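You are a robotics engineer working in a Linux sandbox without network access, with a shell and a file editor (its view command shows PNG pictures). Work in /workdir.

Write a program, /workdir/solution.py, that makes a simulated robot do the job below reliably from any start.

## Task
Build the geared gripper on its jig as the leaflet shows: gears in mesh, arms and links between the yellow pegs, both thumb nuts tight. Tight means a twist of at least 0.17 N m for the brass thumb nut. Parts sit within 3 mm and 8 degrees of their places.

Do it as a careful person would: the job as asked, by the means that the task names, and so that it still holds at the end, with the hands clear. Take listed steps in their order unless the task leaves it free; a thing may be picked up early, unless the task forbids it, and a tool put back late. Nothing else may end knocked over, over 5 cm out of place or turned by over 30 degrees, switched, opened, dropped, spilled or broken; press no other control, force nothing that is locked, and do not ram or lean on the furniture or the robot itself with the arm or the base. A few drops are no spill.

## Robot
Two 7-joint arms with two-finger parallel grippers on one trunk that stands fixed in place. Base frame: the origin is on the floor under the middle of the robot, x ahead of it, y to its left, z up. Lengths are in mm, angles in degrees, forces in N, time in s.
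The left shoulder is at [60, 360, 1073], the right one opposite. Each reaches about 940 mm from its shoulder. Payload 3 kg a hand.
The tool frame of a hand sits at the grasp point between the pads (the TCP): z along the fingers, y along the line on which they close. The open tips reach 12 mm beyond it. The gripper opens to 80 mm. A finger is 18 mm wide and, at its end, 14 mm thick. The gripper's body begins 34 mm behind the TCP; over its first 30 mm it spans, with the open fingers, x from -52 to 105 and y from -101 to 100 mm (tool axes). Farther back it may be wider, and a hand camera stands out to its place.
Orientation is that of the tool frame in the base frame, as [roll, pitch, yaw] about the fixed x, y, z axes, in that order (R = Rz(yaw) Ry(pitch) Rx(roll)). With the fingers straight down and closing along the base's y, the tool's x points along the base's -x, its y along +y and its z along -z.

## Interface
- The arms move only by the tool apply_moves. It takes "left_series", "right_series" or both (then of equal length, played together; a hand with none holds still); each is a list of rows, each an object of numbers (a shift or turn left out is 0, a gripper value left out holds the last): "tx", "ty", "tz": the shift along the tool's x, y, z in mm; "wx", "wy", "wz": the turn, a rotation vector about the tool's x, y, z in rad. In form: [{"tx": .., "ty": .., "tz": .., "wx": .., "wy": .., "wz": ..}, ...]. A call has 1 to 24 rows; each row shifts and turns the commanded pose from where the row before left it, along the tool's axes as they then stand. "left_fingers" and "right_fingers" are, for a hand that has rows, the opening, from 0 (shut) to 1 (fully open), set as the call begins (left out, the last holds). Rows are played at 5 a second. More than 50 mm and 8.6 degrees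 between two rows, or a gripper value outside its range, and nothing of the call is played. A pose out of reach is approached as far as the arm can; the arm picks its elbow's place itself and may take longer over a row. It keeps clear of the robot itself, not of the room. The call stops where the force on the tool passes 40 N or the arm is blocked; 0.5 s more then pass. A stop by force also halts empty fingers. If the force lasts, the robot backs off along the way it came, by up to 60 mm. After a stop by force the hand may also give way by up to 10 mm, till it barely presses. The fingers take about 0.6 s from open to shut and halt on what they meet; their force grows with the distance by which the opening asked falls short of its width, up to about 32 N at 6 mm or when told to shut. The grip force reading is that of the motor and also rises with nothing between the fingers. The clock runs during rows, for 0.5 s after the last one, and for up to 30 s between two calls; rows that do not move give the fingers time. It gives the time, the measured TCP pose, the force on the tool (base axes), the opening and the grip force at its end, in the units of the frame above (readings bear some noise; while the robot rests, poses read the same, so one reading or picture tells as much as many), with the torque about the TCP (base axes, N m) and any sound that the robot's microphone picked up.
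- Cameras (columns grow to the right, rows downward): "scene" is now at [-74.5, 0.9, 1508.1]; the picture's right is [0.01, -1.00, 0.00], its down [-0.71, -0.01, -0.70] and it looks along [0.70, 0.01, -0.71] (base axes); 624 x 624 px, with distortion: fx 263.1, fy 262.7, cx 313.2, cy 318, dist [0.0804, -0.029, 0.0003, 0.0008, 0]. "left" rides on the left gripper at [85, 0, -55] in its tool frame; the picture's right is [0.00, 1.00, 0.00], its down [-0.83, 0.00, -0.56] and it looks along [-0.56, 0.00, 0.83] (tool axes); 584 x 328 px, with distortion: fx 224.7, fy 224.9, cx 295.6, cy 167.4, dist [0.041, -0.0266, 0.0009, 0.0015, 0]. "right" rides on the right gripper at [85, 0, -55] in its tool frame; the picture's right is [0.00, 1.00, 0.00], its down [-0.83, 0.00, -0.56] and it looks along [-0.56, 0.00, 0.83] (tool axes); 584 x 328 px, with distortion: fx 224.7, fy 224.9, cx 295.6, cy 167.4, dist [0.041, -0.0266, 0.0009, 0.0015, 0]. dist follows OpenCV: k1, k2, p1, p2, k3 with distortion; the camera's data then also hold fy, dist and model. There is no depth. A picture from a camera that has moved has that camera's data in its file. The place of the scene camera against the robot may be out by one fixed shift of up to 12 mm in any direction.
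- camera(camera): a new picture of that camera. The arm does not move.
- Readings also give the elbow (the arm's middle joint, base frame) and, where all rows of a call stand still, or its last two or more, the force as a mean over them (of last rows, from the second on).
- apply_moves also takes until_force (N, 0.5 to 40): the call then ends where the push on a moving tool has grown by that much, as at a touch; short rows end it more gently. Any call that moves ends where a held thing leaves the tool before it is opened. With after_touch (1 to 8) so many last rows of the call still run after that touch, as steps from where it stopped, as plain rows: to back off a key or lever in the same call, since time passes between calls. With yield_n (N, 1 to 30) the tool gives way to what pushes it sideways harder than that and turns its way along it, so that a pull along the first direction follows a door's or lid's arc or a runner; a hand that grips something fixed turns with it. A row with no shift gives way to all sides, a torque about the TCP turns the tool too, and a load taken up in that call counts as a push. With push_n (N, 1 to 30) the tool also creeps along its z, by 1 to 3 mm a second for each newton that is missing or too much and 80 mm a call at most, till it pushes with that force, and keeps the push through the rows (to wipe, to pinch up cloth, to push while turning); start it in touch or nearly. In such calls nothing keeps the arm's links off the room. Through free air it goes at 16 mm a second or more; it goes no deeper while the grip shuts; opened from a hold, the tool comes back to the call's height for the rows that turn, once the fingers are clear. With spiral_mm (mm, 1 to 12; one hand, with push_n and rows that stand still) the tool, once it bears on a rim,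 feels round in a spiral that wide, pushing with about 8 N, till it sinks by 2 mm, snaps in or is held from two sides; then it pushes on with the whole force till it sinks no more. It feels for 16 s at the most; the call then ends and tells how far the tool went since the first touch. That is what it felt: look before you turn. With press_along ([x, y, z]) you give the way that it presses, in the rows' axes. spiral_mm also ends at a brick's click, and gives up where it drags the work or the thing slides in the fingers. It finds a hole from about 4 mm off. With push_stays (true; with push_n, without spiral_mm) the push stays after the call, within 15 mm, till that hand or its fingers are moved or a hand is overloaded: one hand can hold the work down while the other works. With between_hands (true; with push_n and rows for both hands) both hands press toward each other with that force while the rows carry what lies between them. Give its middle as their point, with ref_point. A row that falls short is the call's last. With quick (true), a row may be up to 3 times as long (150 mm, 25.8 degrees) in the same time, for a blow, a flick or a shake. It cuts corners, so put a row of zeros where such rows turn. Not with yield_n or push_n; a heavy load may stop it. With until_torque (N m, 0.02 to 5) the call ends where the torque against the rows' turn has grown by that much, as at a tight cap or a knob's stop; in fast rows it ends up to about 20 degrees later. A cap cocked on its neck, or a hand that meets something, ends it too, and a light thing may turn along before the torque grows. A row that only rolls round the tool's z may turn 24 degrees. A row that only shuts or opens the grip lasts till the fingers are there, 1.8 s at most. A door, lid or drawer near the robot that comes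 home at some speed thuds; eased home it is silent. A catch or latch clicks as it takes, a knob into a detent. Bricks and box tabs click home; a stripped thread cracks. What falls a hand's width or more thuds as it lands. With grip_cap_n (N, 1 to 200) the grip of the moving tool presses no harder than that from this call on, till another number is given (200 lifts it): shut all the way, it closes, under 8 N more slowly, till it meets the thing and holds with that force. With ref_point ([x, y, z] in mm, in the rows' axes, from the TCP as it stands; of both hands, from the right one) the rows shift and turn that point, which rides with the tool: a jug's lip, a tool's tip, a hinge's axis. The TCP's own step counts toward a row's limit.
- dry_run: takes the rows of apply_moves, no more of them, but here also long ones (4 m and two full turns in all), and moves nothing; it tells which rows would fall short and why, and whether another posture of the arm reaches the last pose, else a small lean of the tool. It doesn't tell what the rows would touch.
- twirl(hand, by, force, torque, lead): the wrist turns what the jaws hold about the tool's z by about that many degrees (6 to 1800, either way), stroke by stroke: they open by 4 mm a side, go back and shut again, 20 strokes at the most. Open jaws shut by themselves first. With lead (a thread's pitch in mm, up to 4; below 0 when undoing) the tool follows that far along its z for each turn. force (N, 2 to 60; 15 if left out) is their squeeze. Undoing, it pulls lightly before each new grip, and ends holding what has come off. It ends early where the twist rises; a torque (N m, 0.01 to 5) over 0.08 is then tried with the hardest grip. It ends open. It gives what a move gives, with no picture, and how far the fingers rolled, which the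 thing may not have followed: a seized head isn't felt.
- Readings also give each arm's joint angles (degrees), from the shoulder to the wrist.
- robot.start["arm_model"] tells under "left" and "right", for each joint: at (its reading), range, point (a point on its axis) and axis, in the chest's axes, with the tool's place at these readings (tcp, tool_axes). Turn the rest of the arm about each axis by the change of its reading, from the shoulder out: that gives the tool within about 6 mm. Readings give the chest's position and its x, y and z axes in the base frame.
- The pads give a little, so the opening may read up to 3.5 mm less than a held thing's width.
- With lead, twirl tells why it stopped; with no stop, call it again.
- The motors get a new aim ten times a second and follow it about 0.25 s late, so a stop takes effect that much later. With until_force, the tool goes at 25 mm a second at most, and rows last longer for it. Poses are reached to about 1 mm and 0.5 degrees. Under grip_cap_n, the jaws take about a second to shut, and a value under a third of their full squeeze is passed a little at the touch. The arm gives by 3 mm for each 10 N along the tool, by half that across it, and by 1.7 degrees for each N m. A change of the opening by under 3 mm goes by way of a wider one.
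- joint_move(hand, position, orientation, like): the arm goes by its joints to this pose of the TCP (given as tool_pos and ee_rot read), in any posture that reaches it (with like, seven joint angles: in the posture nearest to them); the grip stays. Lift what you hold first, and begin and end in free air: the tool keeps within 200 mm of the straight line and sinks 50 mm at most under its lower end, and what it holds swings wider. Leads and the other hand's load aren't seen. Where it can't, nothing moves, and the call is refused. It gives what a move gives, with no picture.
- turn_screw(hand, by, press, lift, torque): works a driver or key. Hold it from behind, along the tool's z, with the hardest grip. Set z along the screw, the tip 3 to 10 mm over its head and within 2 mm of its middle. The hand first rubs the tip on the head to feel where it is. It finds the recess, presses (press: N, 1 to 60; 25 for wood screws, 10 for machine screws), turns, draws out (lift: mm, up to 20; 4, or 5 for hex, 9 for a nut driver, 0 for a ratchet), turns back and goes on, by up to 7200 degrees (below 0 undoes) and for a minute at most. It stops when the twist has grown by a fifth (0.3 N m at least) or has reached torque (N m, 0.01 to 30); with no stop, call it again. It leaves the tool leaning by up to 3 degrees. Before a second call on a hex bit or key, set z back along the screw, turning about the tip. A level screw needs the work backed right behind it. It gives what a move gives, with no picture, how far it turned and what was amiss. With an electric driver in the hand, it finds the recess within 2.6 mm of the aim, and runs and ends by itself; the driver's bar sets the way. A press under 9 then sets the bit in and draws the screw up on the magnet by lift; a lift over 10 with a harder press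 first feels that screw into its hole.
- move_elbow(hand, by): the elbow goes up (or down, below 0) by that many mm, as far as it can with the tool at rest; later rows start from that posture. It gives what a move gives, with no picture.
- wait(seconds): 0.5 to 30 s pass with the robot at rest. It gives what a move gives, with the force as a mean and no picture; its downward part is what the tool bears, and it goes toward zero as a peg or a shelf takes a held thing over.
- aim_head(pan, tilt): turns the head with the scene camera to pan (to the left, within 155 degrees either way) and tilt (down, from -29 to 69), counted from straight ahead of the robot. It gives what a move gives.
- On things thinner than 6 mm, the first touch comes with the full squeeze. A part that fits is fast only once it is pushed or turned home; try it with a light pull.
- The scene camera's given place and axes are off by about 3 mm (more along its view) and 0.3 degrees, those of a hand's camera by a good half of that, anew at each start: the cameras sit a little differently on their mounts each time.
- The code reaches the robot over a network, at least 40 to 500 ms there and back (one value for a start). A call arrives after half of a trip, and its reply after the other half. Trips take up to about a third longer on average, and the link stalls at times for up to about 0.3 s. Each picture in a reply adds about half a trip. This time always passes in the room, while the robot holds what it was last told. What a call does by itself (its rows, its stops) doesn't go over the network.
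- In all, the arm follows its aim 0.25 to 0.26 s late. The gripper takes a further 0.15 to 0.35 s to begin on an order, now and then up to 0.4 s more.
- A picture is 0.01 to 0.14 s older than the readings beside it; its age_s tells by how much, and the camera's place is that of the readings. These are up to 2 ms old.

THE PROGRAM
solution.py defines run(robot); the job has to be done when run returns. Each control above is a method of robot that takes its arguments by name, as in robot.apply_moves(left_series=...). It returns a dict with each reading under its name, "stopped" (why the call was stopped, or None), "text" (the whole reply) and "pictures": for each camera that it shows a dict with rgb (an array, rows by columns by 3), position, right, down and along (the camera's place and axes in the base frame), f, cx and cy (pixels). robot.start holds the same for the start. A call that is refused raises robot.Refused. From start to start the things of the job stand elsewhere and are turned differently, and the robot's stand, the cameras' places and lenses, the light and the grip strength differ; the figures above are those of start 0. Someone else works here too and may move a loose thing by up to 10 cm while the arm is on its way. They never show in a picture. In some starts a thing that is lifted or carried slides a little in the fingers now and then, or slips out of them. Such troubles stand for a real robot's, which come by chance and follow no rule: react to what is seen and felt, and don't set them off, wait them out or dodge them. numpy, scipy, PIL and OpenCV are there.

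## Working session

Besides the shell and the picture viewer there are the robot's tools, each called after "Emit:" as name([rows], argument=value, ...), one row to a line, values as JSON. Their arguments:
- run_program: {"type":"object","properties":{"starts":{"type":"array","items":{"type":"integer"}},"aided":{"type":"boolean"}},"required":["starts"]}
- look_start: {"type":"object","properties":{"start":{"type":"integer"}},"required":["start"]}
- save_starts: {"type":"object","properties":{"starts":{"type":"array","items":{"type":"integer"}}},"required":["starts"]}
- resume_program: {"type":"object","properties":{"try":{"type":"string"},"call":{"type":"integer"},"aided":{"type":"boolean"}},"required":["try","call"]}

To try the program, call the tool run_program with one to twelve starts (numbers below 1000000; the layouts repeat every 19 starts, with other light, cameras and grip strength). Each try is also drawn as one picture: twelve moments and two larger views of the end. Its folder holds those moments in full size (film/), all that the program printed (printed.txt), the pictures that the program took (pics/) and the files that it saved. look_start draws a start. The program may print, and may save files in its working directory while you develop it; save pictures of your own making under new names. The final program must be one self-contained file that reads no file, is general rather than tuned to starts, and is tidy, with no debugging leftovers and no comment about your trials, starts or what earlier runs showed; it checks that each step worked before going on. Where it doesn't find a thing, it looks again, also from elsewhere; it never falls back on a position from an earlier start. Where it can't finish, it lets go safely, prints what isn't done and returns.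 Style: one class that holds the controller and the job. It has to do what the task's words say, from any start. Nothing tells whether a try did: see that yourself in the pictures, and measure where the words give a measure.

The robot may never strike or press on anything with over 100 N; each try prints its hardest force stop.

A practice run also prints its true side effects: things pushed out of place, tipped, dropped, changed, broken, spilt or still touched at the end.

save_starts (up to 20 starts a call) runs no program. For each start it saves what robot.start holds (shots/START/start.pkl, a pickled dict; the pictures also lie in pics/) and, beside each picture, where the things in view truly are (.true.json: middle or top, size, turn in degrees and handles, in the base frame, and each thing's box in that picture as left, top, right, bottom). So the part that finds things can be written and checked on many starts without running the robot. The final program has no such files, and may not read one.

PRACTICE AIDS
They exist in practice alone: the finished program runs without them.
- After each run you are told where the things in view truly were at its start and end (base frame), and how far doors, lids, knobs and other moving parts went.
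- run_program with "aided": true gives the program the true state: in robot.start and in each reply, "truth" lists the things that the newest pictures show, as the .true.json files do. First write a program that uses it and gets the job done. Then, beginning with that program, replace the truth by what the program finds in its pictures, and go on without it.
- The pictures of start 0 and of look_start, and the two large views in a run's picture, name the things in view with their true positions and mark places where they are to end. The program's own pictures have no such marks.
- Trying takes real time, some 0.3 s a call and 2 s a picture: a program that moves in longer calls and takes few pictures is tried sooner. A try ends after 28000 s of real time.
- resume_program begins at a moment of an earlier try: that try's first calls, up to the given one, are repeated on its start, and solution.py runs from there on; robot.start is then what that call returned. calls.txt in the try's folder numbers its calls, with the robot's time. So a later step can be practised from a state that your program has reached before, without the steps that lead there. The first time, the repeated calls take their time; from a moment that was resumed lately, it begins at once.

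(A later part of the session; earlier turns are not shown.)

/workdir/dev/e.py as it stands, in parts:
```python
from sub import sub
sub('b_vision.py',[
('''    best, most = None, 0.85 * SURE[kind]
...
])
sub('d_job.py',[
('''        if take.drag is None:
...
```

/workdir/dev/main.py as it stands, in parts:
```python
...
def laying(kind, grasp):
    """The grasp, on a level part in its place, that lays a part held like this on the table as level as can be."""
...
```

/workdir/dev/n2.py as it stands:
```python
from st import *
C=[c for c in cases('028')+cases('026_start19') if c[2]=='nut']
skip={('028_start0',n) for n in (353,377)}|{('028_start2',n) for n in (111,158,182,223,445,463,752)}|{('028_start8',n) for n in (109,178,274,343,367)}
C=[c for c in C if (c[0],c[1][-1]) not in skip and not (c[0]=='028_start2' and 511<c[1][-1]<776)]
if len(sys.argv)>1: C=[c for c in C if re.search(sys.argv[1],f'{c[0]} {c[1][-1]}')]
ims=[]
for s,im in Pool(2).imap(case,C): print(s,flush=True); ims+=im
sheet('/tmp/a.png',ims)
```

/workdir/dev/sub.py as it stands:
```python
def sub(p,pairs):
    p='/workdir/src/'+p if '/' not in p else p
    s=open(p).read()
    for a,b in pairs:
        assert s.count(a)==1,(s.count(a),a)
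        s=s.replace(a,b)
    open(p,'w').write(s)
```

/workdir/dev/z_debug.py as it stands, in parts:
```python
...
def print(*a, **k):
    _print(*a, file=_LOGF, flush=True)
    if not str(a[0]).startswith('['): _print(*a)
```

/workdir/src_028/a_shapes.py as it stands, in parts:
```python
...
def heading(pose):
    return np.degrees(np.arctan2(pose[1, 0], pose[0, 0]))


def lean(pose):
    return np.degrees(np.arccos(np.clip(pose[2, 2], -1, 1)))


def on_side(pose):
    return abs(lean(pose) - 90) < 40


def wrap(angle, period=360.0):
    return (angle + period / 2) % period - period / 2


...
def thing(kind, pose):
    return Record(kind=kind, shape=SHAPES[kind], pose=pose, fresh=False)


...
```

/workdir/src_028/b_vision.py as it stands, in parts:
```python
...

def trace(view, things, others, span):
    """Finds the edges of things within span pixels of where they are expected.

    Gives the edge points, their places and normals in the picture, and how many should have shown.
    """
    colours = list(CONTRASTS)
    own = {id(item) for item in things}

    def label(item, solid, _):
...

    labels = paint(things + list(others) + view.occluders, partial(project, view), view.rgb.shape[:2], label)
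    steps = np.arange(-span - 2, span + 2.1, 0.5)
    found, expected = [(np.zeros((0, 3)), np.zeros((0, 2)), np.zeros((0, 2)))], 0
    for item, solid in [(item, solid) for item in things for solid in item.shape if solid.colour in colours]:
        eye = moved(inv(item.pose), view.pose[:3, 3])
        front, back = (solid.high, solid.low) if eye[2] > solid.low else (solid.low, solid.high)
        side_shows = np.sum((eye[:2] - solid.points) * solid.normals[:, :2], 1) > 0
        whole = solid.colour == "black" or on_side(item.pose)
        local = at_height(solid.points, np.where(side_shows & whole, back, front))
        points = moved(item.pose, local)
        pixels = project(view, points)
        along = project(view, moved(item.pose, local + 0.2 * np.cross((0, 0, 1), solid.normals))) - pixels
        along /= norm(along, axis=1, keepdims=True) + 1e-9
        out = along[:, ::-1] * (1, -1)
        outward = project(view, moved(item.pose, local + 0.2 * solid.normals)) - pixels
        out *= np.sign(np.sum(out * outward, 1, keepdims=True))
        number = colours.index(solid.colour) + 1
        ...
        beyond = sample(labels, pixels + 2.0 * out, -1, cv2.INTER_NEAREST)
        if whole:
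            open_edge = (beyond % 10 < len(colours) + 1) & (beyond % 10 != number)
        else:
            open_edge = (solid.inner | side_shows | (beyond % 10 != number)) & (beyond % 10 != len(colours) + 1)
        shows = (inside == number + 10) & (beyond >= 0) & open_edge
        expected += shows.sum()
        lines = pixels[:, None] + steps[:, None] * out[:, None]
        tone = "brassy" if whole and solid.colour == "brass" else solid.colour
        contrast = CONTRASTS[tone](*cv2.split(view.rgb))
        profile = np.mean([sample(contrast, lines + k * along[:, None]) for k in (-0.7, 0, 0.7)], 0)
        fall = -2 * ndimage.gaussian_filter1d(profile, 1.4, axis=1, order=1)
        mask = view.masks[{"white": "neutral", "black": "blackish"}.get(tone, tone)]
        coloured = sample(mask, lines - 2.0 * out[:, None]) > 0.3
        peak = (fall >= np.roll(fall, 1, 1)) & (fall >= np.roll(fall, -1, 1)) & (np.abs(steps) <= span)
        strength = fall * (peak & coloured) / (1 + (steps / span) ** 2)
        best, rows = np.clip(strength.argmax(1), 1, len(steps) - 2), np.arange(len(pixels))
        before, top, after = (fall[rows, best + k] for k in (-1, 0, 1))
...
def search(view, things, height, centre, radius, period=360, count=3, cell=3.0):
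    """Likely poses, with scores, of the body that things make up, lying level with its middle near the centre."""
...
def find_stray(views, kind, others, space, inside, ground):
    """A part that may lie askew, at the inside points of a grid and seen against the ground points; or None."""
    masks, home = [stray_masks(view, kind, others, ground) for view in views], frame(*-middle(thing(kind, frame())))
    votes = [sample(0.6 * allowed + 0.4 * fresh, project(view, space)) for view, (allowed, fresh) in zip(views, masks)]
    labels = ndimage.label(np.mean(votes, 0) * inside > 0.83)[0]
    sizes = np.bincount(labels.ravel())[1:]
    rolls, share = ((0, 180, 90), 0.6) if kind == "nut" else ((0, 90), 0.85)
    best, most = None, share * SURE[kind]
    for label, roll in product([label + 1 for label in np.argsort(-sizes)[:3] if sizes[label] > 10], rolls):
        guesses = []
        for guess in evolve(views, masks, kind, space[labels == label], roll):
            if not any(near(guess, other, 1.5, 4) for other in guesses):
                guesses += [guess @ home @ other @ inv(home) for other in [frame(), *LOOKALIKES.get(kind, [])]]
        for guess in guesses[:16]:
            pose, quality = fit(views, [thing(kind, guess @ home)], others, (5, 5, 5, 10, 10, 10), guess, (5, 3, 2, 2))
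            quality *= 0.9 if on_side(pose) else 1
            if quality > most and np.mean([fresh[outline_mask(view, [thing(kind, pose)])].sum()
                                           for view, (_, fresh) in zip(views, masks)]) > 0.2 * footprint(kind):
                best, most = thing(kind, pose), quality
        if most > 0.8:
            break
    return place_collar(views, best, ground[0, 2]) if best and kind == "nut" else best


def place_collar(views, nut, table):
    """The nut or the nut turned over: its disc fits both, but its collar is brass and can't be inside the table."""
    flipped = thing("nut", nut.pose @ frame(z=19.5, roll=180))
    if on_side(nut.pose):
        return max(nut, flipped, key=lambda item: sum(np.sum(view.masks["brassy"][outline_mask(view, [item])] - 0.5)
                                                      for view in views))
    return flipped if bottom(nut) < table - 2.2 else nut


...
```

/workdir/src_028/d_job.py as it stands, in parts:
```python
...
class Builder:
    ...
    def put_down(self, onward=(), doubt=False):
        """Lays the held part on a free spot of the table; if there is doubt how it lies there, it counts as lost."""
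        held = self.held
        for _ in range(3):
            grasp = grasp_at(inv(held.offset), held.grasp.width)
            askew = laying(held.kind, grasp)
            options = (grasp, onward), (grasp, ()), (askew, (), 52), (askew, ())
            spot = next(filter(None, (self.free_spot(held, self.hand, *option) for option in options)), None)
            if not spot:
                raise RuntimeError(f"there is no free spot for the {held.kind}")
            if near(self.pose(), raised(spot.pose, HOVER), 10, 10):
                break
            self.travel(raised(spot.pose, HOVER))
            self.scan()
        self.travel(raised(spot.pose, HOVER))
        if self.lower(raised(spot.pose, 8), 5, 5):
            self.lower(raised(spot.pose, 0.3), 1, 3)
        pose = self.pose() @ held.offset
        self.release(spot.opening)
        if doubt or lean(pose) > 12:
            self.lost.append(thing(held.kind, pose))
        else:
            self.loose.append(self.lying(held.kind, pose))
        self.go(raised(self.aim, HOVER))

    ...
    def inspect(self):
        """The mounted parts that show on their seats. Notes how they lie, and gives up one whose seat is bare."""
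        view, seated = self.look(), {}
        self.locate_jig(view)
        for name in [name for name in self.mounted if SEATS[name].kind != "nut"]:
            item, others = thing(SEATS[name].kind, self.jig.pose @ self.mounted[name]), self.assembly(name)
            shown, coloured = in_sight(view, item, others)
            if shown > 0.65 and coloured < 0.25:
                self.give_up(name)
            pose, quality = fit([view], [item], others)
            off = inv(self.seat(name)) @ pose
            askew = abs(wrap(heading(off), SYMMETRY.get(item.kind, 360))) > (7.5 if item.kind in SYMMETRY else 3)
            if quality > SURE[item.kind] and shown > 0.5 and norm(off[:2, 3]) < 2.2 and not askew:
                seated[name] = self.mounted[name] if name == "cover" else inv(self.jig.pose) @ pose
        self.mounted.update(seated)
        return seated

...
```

View /tmp/a.png

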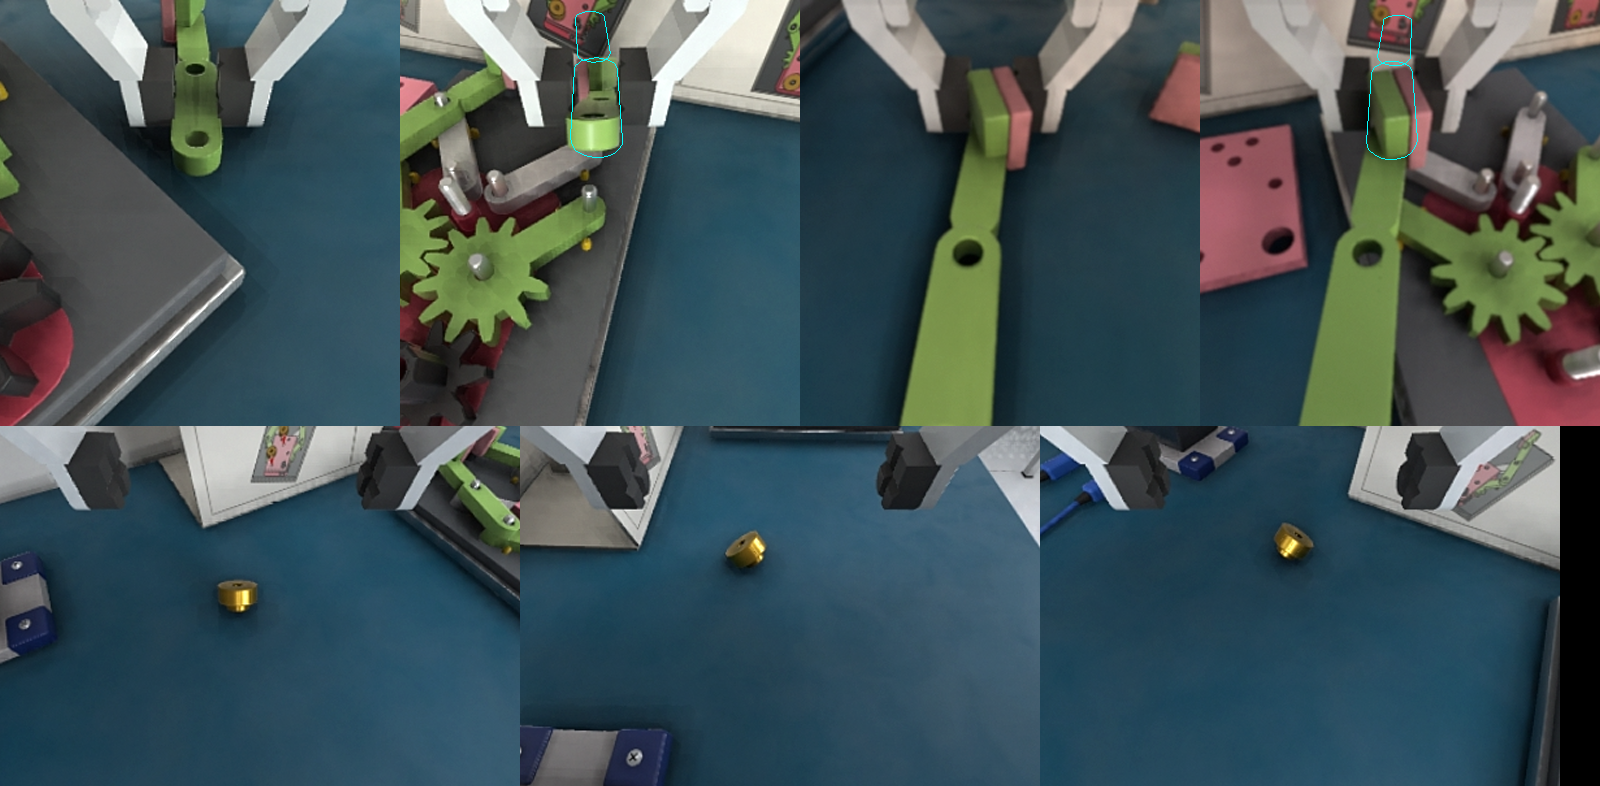

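```bash
cd /workdir/dev; cat > hq.py <<'E'
import re,glob,collections,numpy as np
M=collections.defaultdict(list); C=collections.defaultdict(list)
for f in sorted(glob.glob('/workdir/runs/02[4-9]*/log.txt')+glob.glob('/workdir/runs/03*/log.txt')):
    if '/028' in f or '/027' in f: continue
    m=[];c=[];resc=False
    for l in open(f):
        if '] grip ' in l: resc=True
        r=re.search(r'#(\d+)\]    fit measure_hold (.*?) q ([\d.]+)',l)
        if r: m.append(float(r[3]))
        r=re.search(r'#(\d+)\]    fit check_hold (.*?) q ([\d.]+)',l)
        if r: c.append(float(r[3])); k=r[2]
        r=re.search(r'#(\d+)\] held (.*?) [\d.]+ \[',l)
        if r:
            if not resc: M[r[2]].append((m[0],f.split('/')[-2],r[1]))
            m=[];resc=False
        r=re.search(r'#(\d+)\] hold (\w+)',l)
        if r: C[k].append((max(c),f.split('/')[-2],r[1],r[2])); c=[]
for n,D in (('measure',M),('check',C)):
    for k,v in D.items():
        v.sort(); print(n,k,len(v),'med',v[len(v)//2][0],[' '.join(map(str,x)).replace('_start','.') for x in v[:4]],'slid',sum(x[-1]=='SLID' for x in v))
E
python hq.py
python - <<'E'
from sub import sub
sub('b_vision.py',[
('''        whole = solid.colour == "black" or on_side(item.pose)
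''','''        tone = "brassy" if solid.colour == "brass" and askew(item) else solid.colour
        whole = tone == "black" or askew(item)
'''),
('''        tone = "brassy" if whole and solid.colour == "brass" else solid.colour
''',''),
('quality *= 0.9 if on_side(pose) else 1','quality *= 0.9 if askew(thing(kind, pose)) else 1'),
('''    if on_side(nut.pose):
''','''    if askew(nut):
'''),
('''def trace(view''','''def askew(item):
    """Whether a thing leans so much that only its outline shows well; bright brass mirrors its surroundings."""
    return abs(lean(item.pose) - 90) < (75 if item.kind == "nut" else 40)


def trace(view'''),
])
sub('a_shapes.py',[('''def on_side(pose):
    return abs(lean(pose) - 90) < 40


''','')])
sub('d_job.py',[('''            askew = laying(held.kind, grasp)
            options = (grasp, onward), (grasp, ()), (askew, (), 52), (askew, ())''','''            tilted = laying(held.kind, grasp)
            options = (grasp, onward), (grasp, ()), (tilted, (), 52), (tilted, ())'''),
('''            askew = abs(wrap(heading(off)''','''            turned = abs(wrap(heading(off)'''),('and not askew:','and not turned:')])
E
sed -i "s/cases('026_start19') if/cases('026_start19')+cases('030_start48')+cases('030_start39')+cases('029_start30') if/" n2.py
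time python n2.py '028|458|493|531|823|start48 (410|422|939|960|1014|1038)|start39|start30' 2>&1 | cut -c1-140
```

```text
measure gear arm 88 med 0.86 ['0.75 029.31 75', '0.76 026.20 72', '0.76 026.28 71', '0.76 030.41 108'] slid 0
measure pinion 48 med 0.76 ['0.28 030.47 134', '0.31 026.28 125', '0.38 030.48 125', '0.41 029.33 124'] slid 0
measure link 94 med 0.77 ['0.59 030.43 227', '0.63 025.1 161', '0.63 026.28 211', '0.64 029.31 213'] slid 0
measure left jaw 60 med 0.82 ['0.1 030.49 247', '0.16 030.47 267', '0.24 025.11 307', '0.25 025.11 346'] slid 0
measure right jaw 82 med 0.81 ['0.09 024.18 262', '0.15 030.43 297', '0.2 026.24 265', '0.48 026.20 285'] slid 0
measure cover 54 med 0.89 ['0.5 024.1 442', '0.79 030.38 252', '0.8 025.1 934', '0.8 025.18 761'] slid 0
measure nut 76 med 0.88 ['0.22 029.33 401', '0.32 026.19 518', '0.34 026.19 411', '0.46 029.35 465'] slid 0
check gear arm 81 med 0.74 ['0.24 025.21 74 same', '0.58 024.21 103 SLID', '0.62 030.43 74 same', '0.64 025.1 75 same'] slid 5
check pinion 47 med 0.6 ['0.24 024.14 124 same', '0.28 030.46 125 same', '0.36 025.1 130 same', '0.36 026.20 162 same'] slid 1
check link 80 med 0.66 ['0.3 026.19 164 same', '0.31 026.28 214 same', '0.38 029.31 216 same', '0.44 029.31 190 same'] slid 10
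check left jaw 41 med 0.65 ['0.11 030.49 251 same', '0.29 024.21 215 same', '0.47 026.25 246 SLID', '0.53 026.25 248 SLID'] slid 3
check right jaw 38 med 0.67 ['0.13 029.30 242 same', '0.21 030.42 315 same', '0.54 030.38 227 same', '0.54 030.41 308 same'] slid 1
check cover 35 med 0.74 ['0.67 026.20 335 same', '0.67 030.48 271 same', '0.7 025.1 979 same', '0.7 026.25 319 same'] slid 1
check nut 60 med 0.81 ['0.31 026.19 414 same', '0.59 029.33 421 same', '0.63 029.34 419 same', '0.65 029.33 306 same'] slid 2
028_start0 87 nut 9s q 0.99 mid [586. -66. 747.] h 52 lean 178 | [586.0, -67.0, 747.0] 41.0 180 
028_start0 116 nut 15s q 0.52 mid [724. 233. 752.] h -173 lean 95 | [724.0, 232.0, 753.0] 8.0 90 
028_start0 143 nut 13s q 0.75 mid [820. 240. 753.] h 1 lean 87 | [820.0, 239.0, 753.0] 5.0 90 
028_start0 260 nut 12s q 0.53 mid [664. -66. 771.] h -102 lean 93 | [661.0, -66.0, 771.0] -102.0 90 BAD
028_start0 283 nut 8s q 0.99 mid [753. 168. 747.] h -31 lean 178 | [753.0, 167.0, 747.0] 162.0 180 
028_start0 310 nut 25s q 0.67 mid [752. 164. 752.] h -67 lean 87 | [752.0, 164.0, 753.0] -73.0 90 
028_start0 332 nut 4s q 1.00 mid [684. 169. 748.] h -134 lean 1 | [684.0, 169.0, 747.0] -179.0 0 
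028_start0 445 nut 7s q 0.87 mid [ 607. -185.  747.] h 51 lean 177 | [608.0, -185.0, 747.0] -10.0 180 
028_start2 87 nut 4s q 0.98 mid [616.  50. 765.] h 42 lean 1 | [616.0, 50.0, 765.0] 92.0 0 
028_start2 203 nut 9s q 0.89 mid [619. 196. 746.] h 100 lean 179 | [619.0, 197.0, 747.0] -69.0 180 
028_start2 293 nut 9s q 0.95 mid [595. 122. 746.] h 114 lean 178 | [595.0, 121.0, 747.0] 46.0 180 
028_start2 317 nut 12s q 0.66 mid [676. 258. 752.] h -51 lean 88 | [676.0, 258.0, 753.0] -54.0 90 
028_start2 347 nut 4s q 1.00 mid [677. 267. 747.] h 31 lean 1 | [677.0, 267.0, 747.0] 150.0 0 
028_start2 426 nut 8s q 0.96 mid [562.  10. 746.] h -137 lean 180 | [563.0, 10.0, 747.0] -132.0 180 
028_start2 487 nut 8s q 1.00 mid [684. 263. 747.] h -178 lean 178 | [684.0, 263.0, 747.0] -119.0 180 
028_start2 511 nut 8s q 0.99 mid [679. 263. 746.] h -126 lean 178 | [680.0, 263.0, 747.0] -102.0 180 
028_start2 776 nut 8s q 1.00 mid [675. 264. 746.] h 45 lean 178 | [675.0, 264.0, 747.0] 41.0 180 
028_start2 806 nut 11s q 0.79 mid [643. 264. 752.] h 179 lean 91 | [644.0, 264.0, 753.0] 179.0 90 
028_start2 832 nut 4s q 1.00 mid [676. 264. 747.] h 77 lean 2 | [676.0, 264.0, 747.0] -133.0 0 
028_start8 85 nut 4s q 1.00 mid [679. -67. 765.] h -119 lean 1 | [680.0, -67.0, 765.0] 35.0 0 
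028_start8 199 nut 8s q 1.00 mid [530.  -8. 746.] h 74 lean 178 | [530.0, -7.0, 747.0] 179.0 180 
028_start8 230 nut 12s q 0.75 mid [614. 310. 752.] h 1 lean 92 | [615.0, 310.0, 753.0] -179.0 90 
026_start19 458 nut 13s q 0.76 mid [649. -45. 781.] h -117 lean 179 | None 0 0 BAD
026_start19 493 nut 12s q 0.70 mid [648. -45. 777.] h 112 lean 2 | None 0 0 
026_start19 531 nut 12s q 0.70 mid [572. -31. 753.] h -130 lean 91 | None 0 0 BAD
026_start19 823 nut 14s q 0.58 mid [571. -30. 752.] h 46 lean 85 | None 0 0 BAD
030_start48 410 nut 12s q 0.37 mid [761. 158. 750.] h -116 lean 41 | None 0 0 BAD
030_start48 422 nut 12s q 0.53 mid [761. 157. 750.] h -15 lean 41 | None 0 0 BAD
030_start48 939 nut 12s q 0.64 mid [761. 158. 750.] h 173 lean 42 | None 0 0 BAD
030_start48 960 nut 8s q 0.96 mid [675.  19. 747.] h 92 lean 178 | None 0 0 BAD
030_start48 1014 nut 12s q 0.65 mid [676.  67. 752.] h 136 lean 94 | None 0 0 BAD
030_start48 1038 nut 5s q 1.00 mid [701.  68. 748.] h -74 lean 0 | None 0 0 
030_start39 327 nut 10s q 0.97 mid [722. 286. 747.] h -22 lean 179 | None 0 0 BAD
030_start39 351 nut 10s q 0.99 mid [645. 154. 747.] h 55 lean 180 | None 0 0 BAD
030_start39 375 nut 14s q 0.81 mid [646. 174. 752.] h 143 lean 93 | None 0 0 BAD
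030_start39 399 nut 4s q 1.00 mid [651. 168. 748.] h -22 lean 1 | None 0 0 
029_start30 414 nut 5s q 1.00 mid [666.  91. 747.] h -61 lean 1 | None 0 0 
real	3m3.575s
user	5m6.632s
sys	0m53.985s
```

```bash
cd /workdir; ls; ls src dev runs | head -150; wc -l src/*.py; awk 'length>120' src/*.py | head
```

```text
dev
lay.py
pics
runs
shots
solution.py
src
src_017
src_022
src_024
src_026
src_028
start0
dev:
b1.py
ba1.py
ba1_11.npy
ba1_6.npy
ba2.py
ba3.py
ba4.py
ba5.py
base.py
brief.sh
cal.pkl
calR.npy
col.py
crop.py
d1.py
d2.py
d3.py
d4.py
det.pkl
e.py
e1.py
e2.py
e3.py
geo.py
hq.py
j1.py
load.py
m1.py
main.py
mk.sh
n1.py
n2.py
n3.py
n4.py
p1.py
pi.py
pl.py
pl2.py
rs.py
s1.py
sc.sh
sc1.py
sc2.py
sc3.py
sc4.py
sc5.py
sc6.py
seated.pkl
show.py
st.py
sub.py
t1.py
t2.py
t3.py
t4.py
t5.py
t6.py
t7.py
v1.py
v2.py
v3.py
v4.py
v5.py
v6.py
z_debug.py

runs:
002_start4
003_start0
004_start0
005_start0
006_start0
007_start0
008_start0
009_start10
009_start13
009_start17
009_start2
009_start4
009_start5
009_start6
009_start9
010_start0
011_start0
012_start0
013_start0
013_start2
014_start2
015_start2
015_start6
015_start9
016_start2
017_start12
017_start13
017_start4
017_start5
017_start7
017_start9
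018_start5
019_start5
020_start5
021_start0
021_start10
021_start15
021_start17
021_start3
021_start6
022_start0
022_start10
022_start3
022_start6
023_start1
023_start11
023_start14
023_start16
023_start5
023_start8
024_start1
024_start11
024_start14
024_start18
024_start21
024_start23
025_start1
025_start11
025_start18
025_start21
026_start19
026_start20
026_start22
026_start24
026_start25
026_start26
026_start27
026_start28
027_start24
027_start28
028_start0
028_start2
028_start8
029_start29
029_start30
029_start31
029_start32
029_start33
029_start34
029_start35
029_start36
029_start37
  218 src/a_shapes.py
  412 src/b_vision.py
  326 src/c_space.py
  808 src/d_job.py
 1764 total
```

```bash
cd /workdir; cat src/a_shapes.py src/b_vision.py | head -420
```

```text
"""Builds the geared gripper on its jig.

Lengths are in mm and angles in degrees; a pose is a 4x4 matrix.  A hand's pose has its
origin at the TCP, x away from the hand camera, y along the closing line and z up the fingers.
"""
from contextlib import suppress
from functools import lru_cache, partial
from itertools import groupby, product
from types import SimpleNamespace as Record

import cv2
import numpy as np
from numpy.linalg import inv, norm
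from scipy import ndimage
from scipy.spatial import KDTree
from scipy.spatial.transform import Rotation

# ---------------------------------------------------------------- geometry


def frame(x=0.0, y=0.0, z=0.0, yaw=0.0, pitch=0.0, roll=0.0):
    pose = np.eye(4)
    pose[:3, :3] = Rotation.from_euler("xyz", [roll, pitch, yaw], degrees=True).as_matrix()
    pose[:3, 3] = x, y, z
    return pose


def moved(pose, points):
    return np.asarray(points, float) @ pose[:3, :3].T + pose[:3, 3]


def raised(pose, by):
    return frame(z=by) @ pose


def heading(pose):
    return np.degrees(np.arctan2(pose[1, 0], pose[0, 0]))


def lean(pose):
    return np.degrees(np.arccos(np.clip(pose[2, 2], -1, 1)))


def wrap(angle, period=360.0):
    return (angle + period / 2) % period - period / 2


def near(pose, other, distance, angle):
    turn = np.degrees(np.arccos(np.clip((np.sum(pose[:3, :3] * other[:3, :3]) - 1) / 2, -1, 1)))
    return norm(pose[:3, 3] - other[:3, 3]) < distance and turn < angle


def between(start, end, share):
    step = inv(start) @ end
    step[:3, :3] = Rotation.from_rotvec(share * Rotation.from_matrix(step[:3, :3]).as_rotvec()).as_matrix()
    step[:3, 3] *= share
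    return start @ step


def polar(radius, angle):
    angle = np.radians(angle)
    return np.stack([radius * np.cos(angle), radius * np.sin(angle)], -1)


def at_height(points, z):
    return np.concatenate([points, np.zeros(points.shape[:-1] + (1,)) + np.asarray(z)[..., None]], -1)


def solve(errors, values, spread, tolerance):
    """Robust least squares; spread tells how far from zero each value is likely to be."""
    for _ in range(2):
        rest = errors(values)
        slopes = np.stack([(errors(values + nudge) - rest) / 0.01 for nudge in 0.01 * np.eye(len(values))], 1)
        step, prior = np.zeros(len(values)), np.asarray(spread, float) ** -2
        for _ in range(6):
            weighted = slopes.T / (1 + ((rest + slopes @ step) / tolerance) ** 2)
            step = -np.linalg.solve(weighted @ slopes + np.diag(prior), weighted @ rest + prior * values)
        values = values + step
    return values


# ---------------------------------------------------------------- shapes: each is a list of prisms


def disc(x, y, radius, corners=24):
    return polar(radius, np.arange(corners) * 360 / corners) + (x, y)


def box(x0, x1, y0, y1):
    (x0, x1), (y0, y1) = sorted((x0, x1)), sorted((y0, y1))
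    return np.array([(x0, y0), (x1, y0), (x1, y1), (x0, y1)], float)


def hull(*outlines):
    return cv2.convexHull(np.vstack(outlines).astype(np.float32))[:, 0].astype(float)


def bar(start, end, radius):
    return hull(disc(*start, radius), disc(*end, radius))


def cog(flank, angles):
    """Outline of a gear; flank lists (radius, half width) of a tooth from root to tip."""
    tooth = np.array([(r, -w) for r, w in flank] + list(flank[::-1]))
    return np.vstack([moved(frame(yaw=a), at_height(tooth, 0))[:, :2] for a in angles])


def prism(colour, outline, low, high, holes=()):
    """A prism, with points and outward normals spread along its outline and its holes."""
    rings = [outline] + [disc(*hole)[::-1] for hole in holes]
    points, normals, inner = [], [], []
    for number, ring in enumerate(rings):
        for a, b in zip(ring, np.roll(ring, -1, 0)):
            count = max(1, round(norm(b - a) / 2))
            points += [a + (b - a) * (k + 0.5) / count for k in range(count)]
            normals += [np.array([b[1] - a[1], a[0] - b[0], 0]) / norm(b - a)] * count
            inner += [number > 0] * count
    levels = np.linspace(low, high, int(np.ceil((high - low) / 2)) + 1)
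    return Record(colour=colour, outline=outline, low=low, high=high,
                  slices=np.array([at_height(np.vstack(rings), z) for z in levels]),
                  ends=np.cumsum([0] + [len(ring) for ring in rings]),
                  points=np.array(points), normals=np.array(normals), inner=np.array(inner))


def joined(*solids):
    """Prisms as one shape, without the edge points where one runs into another."""
    for solid in solids:
        probes = solid.points + 0.5 * solid.normals[:, :2]
        covers = [other.outline.astype(np.float32) for other in solids
                  if other is not solid and other.low < solid.high <= other.high]
        keep = [all(cv2.pointPolygonTest(cover, tuple(probe), False) < 0 for cover in covers) for probe in probes]
        solid.points, solid.normals, solid.inner = solid.points[keep], solid.normals[keep], solid.inner[keep]
    return list(solids)


def pin(x, y, low, high, radius=2.6, colour="steel"):
    return prism(colour, disc(x, y, radius, 10), low, high)


ARM, ARM_ANGLE, JAW_SPAN, JAW_SLANT = 44.6, 37.5, (33.75, -11), 18.05
GEAR_PIN, LINK_PIN, PINION_PIN = (0, 20), (33.75, 9), (-33.3, -20)
STUDS = (20.8, 0), (-32.8, 14)
PEGS = (67.8, 23.6), (56.6, 38.1), (34.0, 34.7), (22.6, 49.1)
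JIG_HEIGHT, COVER_SEAT, THICKNESS = 17.8, 8.3, 8.0


def both_sides(places):
    return [(x, side * y) for x, y in places for side in (1, -1)]


def jaw_shape(side):
    return joined(prism("green", bar((0, 0), (33.75, -11 * side), 7.6), 0, 8, [(0, 0, 3.2), (33.75, -11 * side, 3.2)]),
                  prism("green", bar((44, -15 * side), (70, -25.1 * side), 6.3), 0, 8),
                  prism("green", box(61.1, 82.9, -21.2 * side, -28.2 * side), 0, 22),
                  prism("pink", box(61.1, 82.9, -28.2 * side, -34.2 * side), 0, 22))


SHAPES = {
    "jig": [prism("grey", box(-55, 125, -65, 65), -JIG_HEIGHT, -0.1),
            prism("red", hull(*[disc(-42, y, 8) for y in (26, -26)], *[disc(34, y, 12) for y in (22, -22)]), 0, 0),
            pin(*PINION_PIN, 0, 14)]
    + [pin(x, y, 0, 18.3) for x, y in both_sides([GEAR_PIN, LINK_PIN])]
    + [pin(x, y, 0, 25.5, 3.0) for x, y in STUDS]
    + [pin(x, y, 0, 4.5, 1.6, "yellow") for x, y in both_sides(PEGS)]
    + [pin(x, y, 0, 8, 4.0, "grey") for x, y in both_sides([(110, 22)])],
    "gear arm": joined(
        prism("green", np.vstack([cog([(15.5, 2.67), (19.5, 2.37), (22.9, 1.45)], 7.5 + 30 * np.arange(1, 11)),
                                  polar(15.7, [-34, -20, 0])]), 0, 8, [(0, 0, 3.05)]),
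        prism("green", bar((12, 0), (ARM, 0), 6.6), 0, 8), pin(ARM, 0, 8, 20)),
    "link": [prism("white", bar((0, 0), (ARM, 0), 6.7), 0, 8, [(0, 0, 3.0)]), pin(ARM, 0, 8, 20)],
    "pinion": [prism("black", cog([(8.8, 2.3), (13.0, 2.3), (16.2, 1.2)], 22.5 + 45 * np.arange(8)), 0, 8),
               prism("black", disc(0, 0, 6.0, 8), 8, 26)],
    "left jaw": jaw_shape(1),
    "right jaw": jaw_shape(-1),
    "cover": [prism("pink", box(-44.8, 43.1, -29.6, 29.6), 0, 8,
                    [(x, y, 3.4) for x, y in both_sides([GEAR_PIN, LINK_PIN]) + list(STUDS)]
                    + [(*PINION_PIN, 6.85)])],
    "nut": [prism("brass", disc(0, 0, 12.5), 4.5, 15, [(0, 0, 3.0)]), pin(0, 0, 0, 4.5, 6.0, "collar")],
}
PARTS = [kind for kind in SHAPES if kind != "jig"]
SYMMETRY = {"pinion": 45, "nut": 15}
# Poses that look much like the true one from afar.
LOOKALIKES = {"link": [frame(ARM, yaw=180)], "cover": [frame(-1.7, yaw=180)], "pinion": [frame(yaw=15), frame(yaw=30)]}
# A finger in three steps from its tip: thickness, lower and upper end.
FINGER = (14, -12, 10), (20, 10, 19), (26, 19, 34)


def fingers(opening):
    return [prism("finger", box(-9, 9, side * opening / 2, side * (opening / 2 + thickness)), low, high)
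            for side in (1, -1) for thickness, low, high in FINGER]


def thing(kind, pose):
    return Record(kind=kind, shape=SHAPES[kind], pose=pose, fresh=False)


def carried(things, pose):
    """The things, moved as one body that brings the first of them to the pose."""
    return [thing(item.kind, pose @ inv(things[0].pose) @ item.pose) for item in things]


def rim(item):
    return moved(item.pose, np.vstack([at_height(solid.points, solid.low) for solid in item.shape]))


def bottom(item):
    return min(moved(item.pose, solid.slices)[..., 2].min() for solid in item.shape)


def middle(item):
    outline = np.vstack([solid.outline for solid in item.shape])
    return moved(item.pose, [*(outline.min(0) + outline.max(0)) / 2, THICKNESS / 2])


def footprint(kind):
    return sum(cv2.contourArea(solid.outline.astype(np.float32)) for solid in SHAPES[kind])


# ---------------------------------------------------------------- vision

# Logarithms of red over green and of blue over green.
HUES = {"table": (-0.67, 0.22), "blue": (-0.75, 0.75), "neutral": (0.0, 0.03), "green": (-0.24, -0.62),
        "brass": (0.25, -1.0), "pink": (0.49, 0.13), "red": (0.92, 0.22)}
# Logarithm of the brightness over that of the table.
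SHADES = {"black": (-9, 0.25), "dark": (-9, -0.45), "grey": (-0.35, 0.6), "white": (0.5, 9)}
# What falls off across the upper edge of a thing of this colour; for the last two, across its whole outline.
CONTRASTS = {"green": lambda r, g, b: g, "white": lambda r, g, b: g, "brass": lambda r, g, b: r,
             "pink": lambda r, g, b: 0.6 * r + 0.4 * b, "red": lambda r, g, b: r - g,
             "black": lambda *rgb: -np.ptp(rgb, axis=0), "brassy": lambda r, g, b: (r + g) / 2 - b}
FLAT = 30, 30, 0, 30, 0, 0
# The share of its edges that must be found for a thing to count as seen.
SURE = {"jig": 0.5, "gear arm": 0.65, "link": 0.7, "pinion": 0.42, "left jaw": 0.6, "right jaw": 0.6,
        "cover": 0.65, "nut": 0.6}


def camera_pose(picture):
    pose, axes = frame(*picture["position"]), [picture[axis] for axis in ("right", "down", "along")]
    pose[:3, :3] = Rotation.from_matrix(np.transpose(axes)).as_matrix()
    return pose


def make_view(picture, pose, occluders=()):
    """A picture, taken by a camera at pose, with a mask for each colour."""
    rgb = picture["rgb"].astype(np.float32)
    log = np.log(cv2.GaussianBlur(rgb, (0, 0), 0.8) + 1)
    hue = np.argmin([np.hypot(log[..., 0] - log[..., 1] - red, log[..., 2] - log[..., 1] - blue)
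                     for red, blue in HUES.values()], axis=0)
    masks = {name: hue == number for number, name in enumerate(HUES)}
    shade = log[..., 1] - np.median(log[..., 1][masks["table"]] if masks["table"].any() else log[..., 1])
    masks.update({name: masks["neutral"] & (low < shade) & (shade < high) for name, (low, high) in SHADES.items()})
    masks["blackish"] = grown(masks["black"], 2)
    masks["brassy"] = grown(masks["brass"], 1) | masks["green"] & (shade < 0)
    masks["lit table"] = masks["table"] & (np.abs(shade) < 0.55)
    return Record(rgb=rgb, pose=pose, occluders=list(occluders), masks=masks, dist=picture["dist"],
                  focal=np.array([picture["f"], picture["fy"]]), centre=np.array([picture["cx"], picture["cy"]]))


def project(view, points):
    local = (points - view.pose[:3, 3]) @ view.pose[:3, :3]
    depth = np.maximum(local[..., 2:], norm(local[..., :2], axis=-1, keepdims=True) / 20 + 1e-6)
    x, y = np.moveaxis(local[..., :2] / depth, -1, 0)
    k1, k2, p1, p2, _ = view.dist
    square = np.minimum(x * x + y * y, 3.0)
    radial = 1 + k1 * square + k2 * square ** 2
    lens = [x * radial + 2 * p1 * x * y + p2 * (square + 2 * x * x),
            y * radial + 2 * p2 * x * y + p1 * (square + 2 * y * y)]
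    return np.stack(lens, -1) * view.focal + view.centre


def sample(image, pixels, outside=0.0, method=cv2.INTER_LINEAR):
    where = np.asarray(pixels, np.float32).reshape(len(pixels), -1, 2)
    values = cv2.remap(image.astype(np.float32, copy=False), where, None, method, borderValue=outside)
    return values.reshape(pixels.shape[:-1])


def paint(things, to_pixels, size, value):
    """Draws things slice by slice from below; value(thing, prism, height) gives each slice's shade."""
    slices = []
    for item in things:
        for solid in item.shape:
            points = moved(item.pose, solid.slices)
            pixels = np.round(8 * to_pixels(points)).astype(np.int32)
            slices += [(height, item, solid, rings) for height, rings in zip(points[..., 2].max(1), pixels)]
    image = np.zeros(size, np.float32)
    for height, item, solid, rings in sorted(slices, key=lambda entry: entry[0]):
        polygons = [rings[start:end] for start, end in zip(solid.ends, solid.ends[1:])]
        cv2.fillPoly(image, polygons, float(value(item, solid, height)), shift=3)
    return image


def outline_mask(view, things):
    return paint(things, partial(project, view), view.rgb.shape[:2], lambda *_: 1) > 0


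def askew(item):
    """Whether a thing leans so much that only its outline shows well; bright brass mirrors its surroundings."""
    return abs(lean(item.pose) - 90) < (75 if item.kind == "nut" else 40)


def trace(view, things, others, span):
    """Finds the edges of things within span pixels of where they are expected.

    Gives the edge points, their places and normals in the picture, and how many should have shown.
    """
    colours = list(CONTRASTS)
    own = {id(item) for item in things}

    def label(item, solid, _):
        return (colours + ["steel", solid.colour]).index(solid.colour) + 1 + 10 * (id(item) in own)

    labels = paint(things + list(others) + view.occluders, partial(project, view), view.rgb.shape[:2], label)
    steps = np.arange(-span - 2, span + 2.1, 0.5)
    found, expected = [(np.zeros((0, 3)), np.zeros((0, 2)), np.zeros((0, 2)))], 0
    for item, solid in [(item, solid) for item in things for solid in item.shape if solid.colour in colours]:
        eye = moved(inv(item.pose), view.pose[:3, 3])
        front, back = (solid.high, solid.low) if eye[2] > solid.low else (solid.low, solid.high)
        side_shows = np.sum((eye[:2] - solid.points) * solid.normals[:, :2], 1) > 0
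        tone = "brassy" if solid.colour == "brass" and askew(item) else solid.colour
        whole = tone == "black" or askew(item)
        local = at_height(solid.points, np.where(side_shows & whole, back, front))
        points = moved(item.pose, local)
        pixels = project(view, points)
        along = project(view, moved(item.pose, local + 0.2 * np.cross((0, 0, 1), solid.normals))) - pixels
        along /= norm(along, axis=1, keepdims=True) + 1e-9
        out = along[:, ::-1] * (1, -1)
        outward = project(view, moved(item.pose, local + 0.2 * solid.normals)) - pixels
        out *= np.sign(np.sum(out * outward, 1, keepdims=True))
        number = colours.index(solid.colour) + 1
        inside = sample(labels, pixels - 1.5 * out, -1, cv2.INTER_NEAREST)
        beyond = sample(labels, pixels + 2.0 * out, -1, cv2.INTER_NEAREST)
        if whole:
            open_edge = (beyond % 10 < len(colours) + 1) & (beyond % 10 != number)
        else:
            open_edge = (solid.inner | side_shows | (beyond % 10 != number)) & (beyond % 10 != len(colours) + 1)
        shows = (inside == number + 10) & (beyond >= 0) & open_edge
        expected += shows.sum()
        lines = pixels[:, None] + steps[:, None] * out[:, None]
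        contrast = CONTRASTS[tone](*cv2.split(view.rgb))
        profile = np.mean([sample(contrast, lines + k * along[:, None]) for k in (-0.7, 0, 0.7)], 0)
        fall = -2 * ndimage.gaussian_filter1d(profile, 1.4, axis=1, order=1)
        mask = view.masks[{"white": "neutral", "black": "blackish"}.get(tone, tone)]
        coloured = sample(mask, lines - 2.0 * out[:, None]) > 0.3
        peak = (fall >= np.roll(fall, 1, 1)) & (fall >= np.roll(fall, -1, 1)) & (np.abs(steps) <= span)
        strength = fall * (peak & coloured) / (1 + (steps / span) ** 2)
        best, rows = np.clip(strength.argmax(1), 1, len(steps) - 2), np.arange(len(pixels))
        before, top, after = (fall[rows, best + k] for k in (-1, 0, 1))
        offset = steps[best] + 0.25 * (before - after) / np.minimum(before - 2 * top + after, -1e-6)
        good = shows & (strength[rows, best] > 2.0)
        found.append((points[good], (pixels + offset[:, None] * out)[good], out[good]))
    return (*map(np.vstack, zip(*found)), expected)


def edge_errors(view, edges, change=np.eye(4)):
    points, pixels, normals, _ = edges
    return np.sum((project(view, moved(change, points)) - pixels) * normals, 1)


def fit(views, things, others=(), freedom=FLAT, pivot=None, spans=(5, 3, 2)):
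    """Moves things as one body onto their edges in the views.

    freedom tells how far they may be off about the pivot: x, y, z, yaw, pitch, roll.
    Gives the first thing's pose and the share of the expected edges that were found there.
    """
    pivot = things[0].pose if pivot is None else pivot
    free = np.flatnonzero(freedom)

    def change(values):
        return pivot @ frame(*np.eye(6)[:, free] @ values) @ inv(pivot)

    values = np.zeros(len(free))
    for span in spans:
        current = change(values)
        edges = [trace(view, carried(things, current @ things[0].pose), others, span) for view in views]

        def errors(trial):
            step = change(trial) @ inv(current)
            return np.concatenate([edge_errors(view, found, step) for view, found in zip(views, edges)])

        values = solve(errors, values, np.array(freedom)[free], span / 5)
    expected = sum(found[3] for found in edges)
    return change(values) @ things[0].pose, np.sum(np.abs(errors(values)) < 0.8) / max(expected, 25)


def search(view, things, height, centre, radius, period=360, count=3, cell=3.0):
    """Likely poses, with scores, of the body that things make up, lying level with its middle near the centre."""
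    anchor = frame(*moved(inv(things[0].pose), middle(things[0]))[:2])
    colours = list({solid.colour for item in things for solid in item.shape} & set(view.masks))
    eye, centre, reach = view.pose[:3, 3], np.array(centre[:2]), int(radius / cell)
    half = int((norm(np.ptp(rim(things[0])[:, :2], axis=0)) / 2 + 40) / cell)
    axis = cell * np.arange(-half - reach, half + reach + 1)
    ground = np.stack(np.meshgrid(centre[0] + axis, centre[1] + axis), -1)
    pixels, hidden = project(view, at_height(ground, height)), outline_mask(view, view.occluders)
    seen = [sample(np.where(hidden, 0.3, view.masks[colour]), pixels, 0.3) for colour in colours]

    def to_cells(points):
        on_ground = eye[:2] + (points[..., :2] - eye[:2]) * (height - eye[2]) / (points[..., 2:] - eye[2])
        return 2 * ((on_ground - centre) / cell + half) + 0.5

    turns, scores = np.arange(0, period, 5.0), []
    for turn in turns:
        plan = paint(carried(things, frame(*centre, height, turn) @ inv(anchor)), to_cells, (4 * half + 2,) * 2,
                     lambda _, solid, __: (colours + [solid.colour]).index(solid.colour) + 1)
        score = 0
        for number, image in enumerate(seen, 1):
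            face = plan == number
            border = grown(face, 5) & ~face & (plan <= len(colours))
            weights = 4 * (face - border * face.sum() / max(border.sum(), 1)) / np.sum(plan > 0)
            weights = cv2.resize(weights.astype(np.float32), None, fx=0.5, fy=0.5, interpolation=cv2.INTER_AREA)
            score = score + cv2.matchTemplate(image, weights, cv2.TM_CCORR)
        scores.append(score)
    scores, poses = np.array(scores), []
    for _ in range(min(count, len(turns))):
        turn, row, column = np.unravel_index(scores.argmax(), scores.shape)
        poses.append((frame(*ground[row + half, column + half], height, turns[turn]) @ inv(anchor), scores.max()))
        scores[np.abs(wrap(turns - turns[turn], period)) < period / 10] = -1
    return poses


def ground_point(view, pixel, height):
    ray = cv2.undistortPoints(np.array([[(pixel - view.centre) / view.focal]]), np.eye(3), np.array(view.dist))
```

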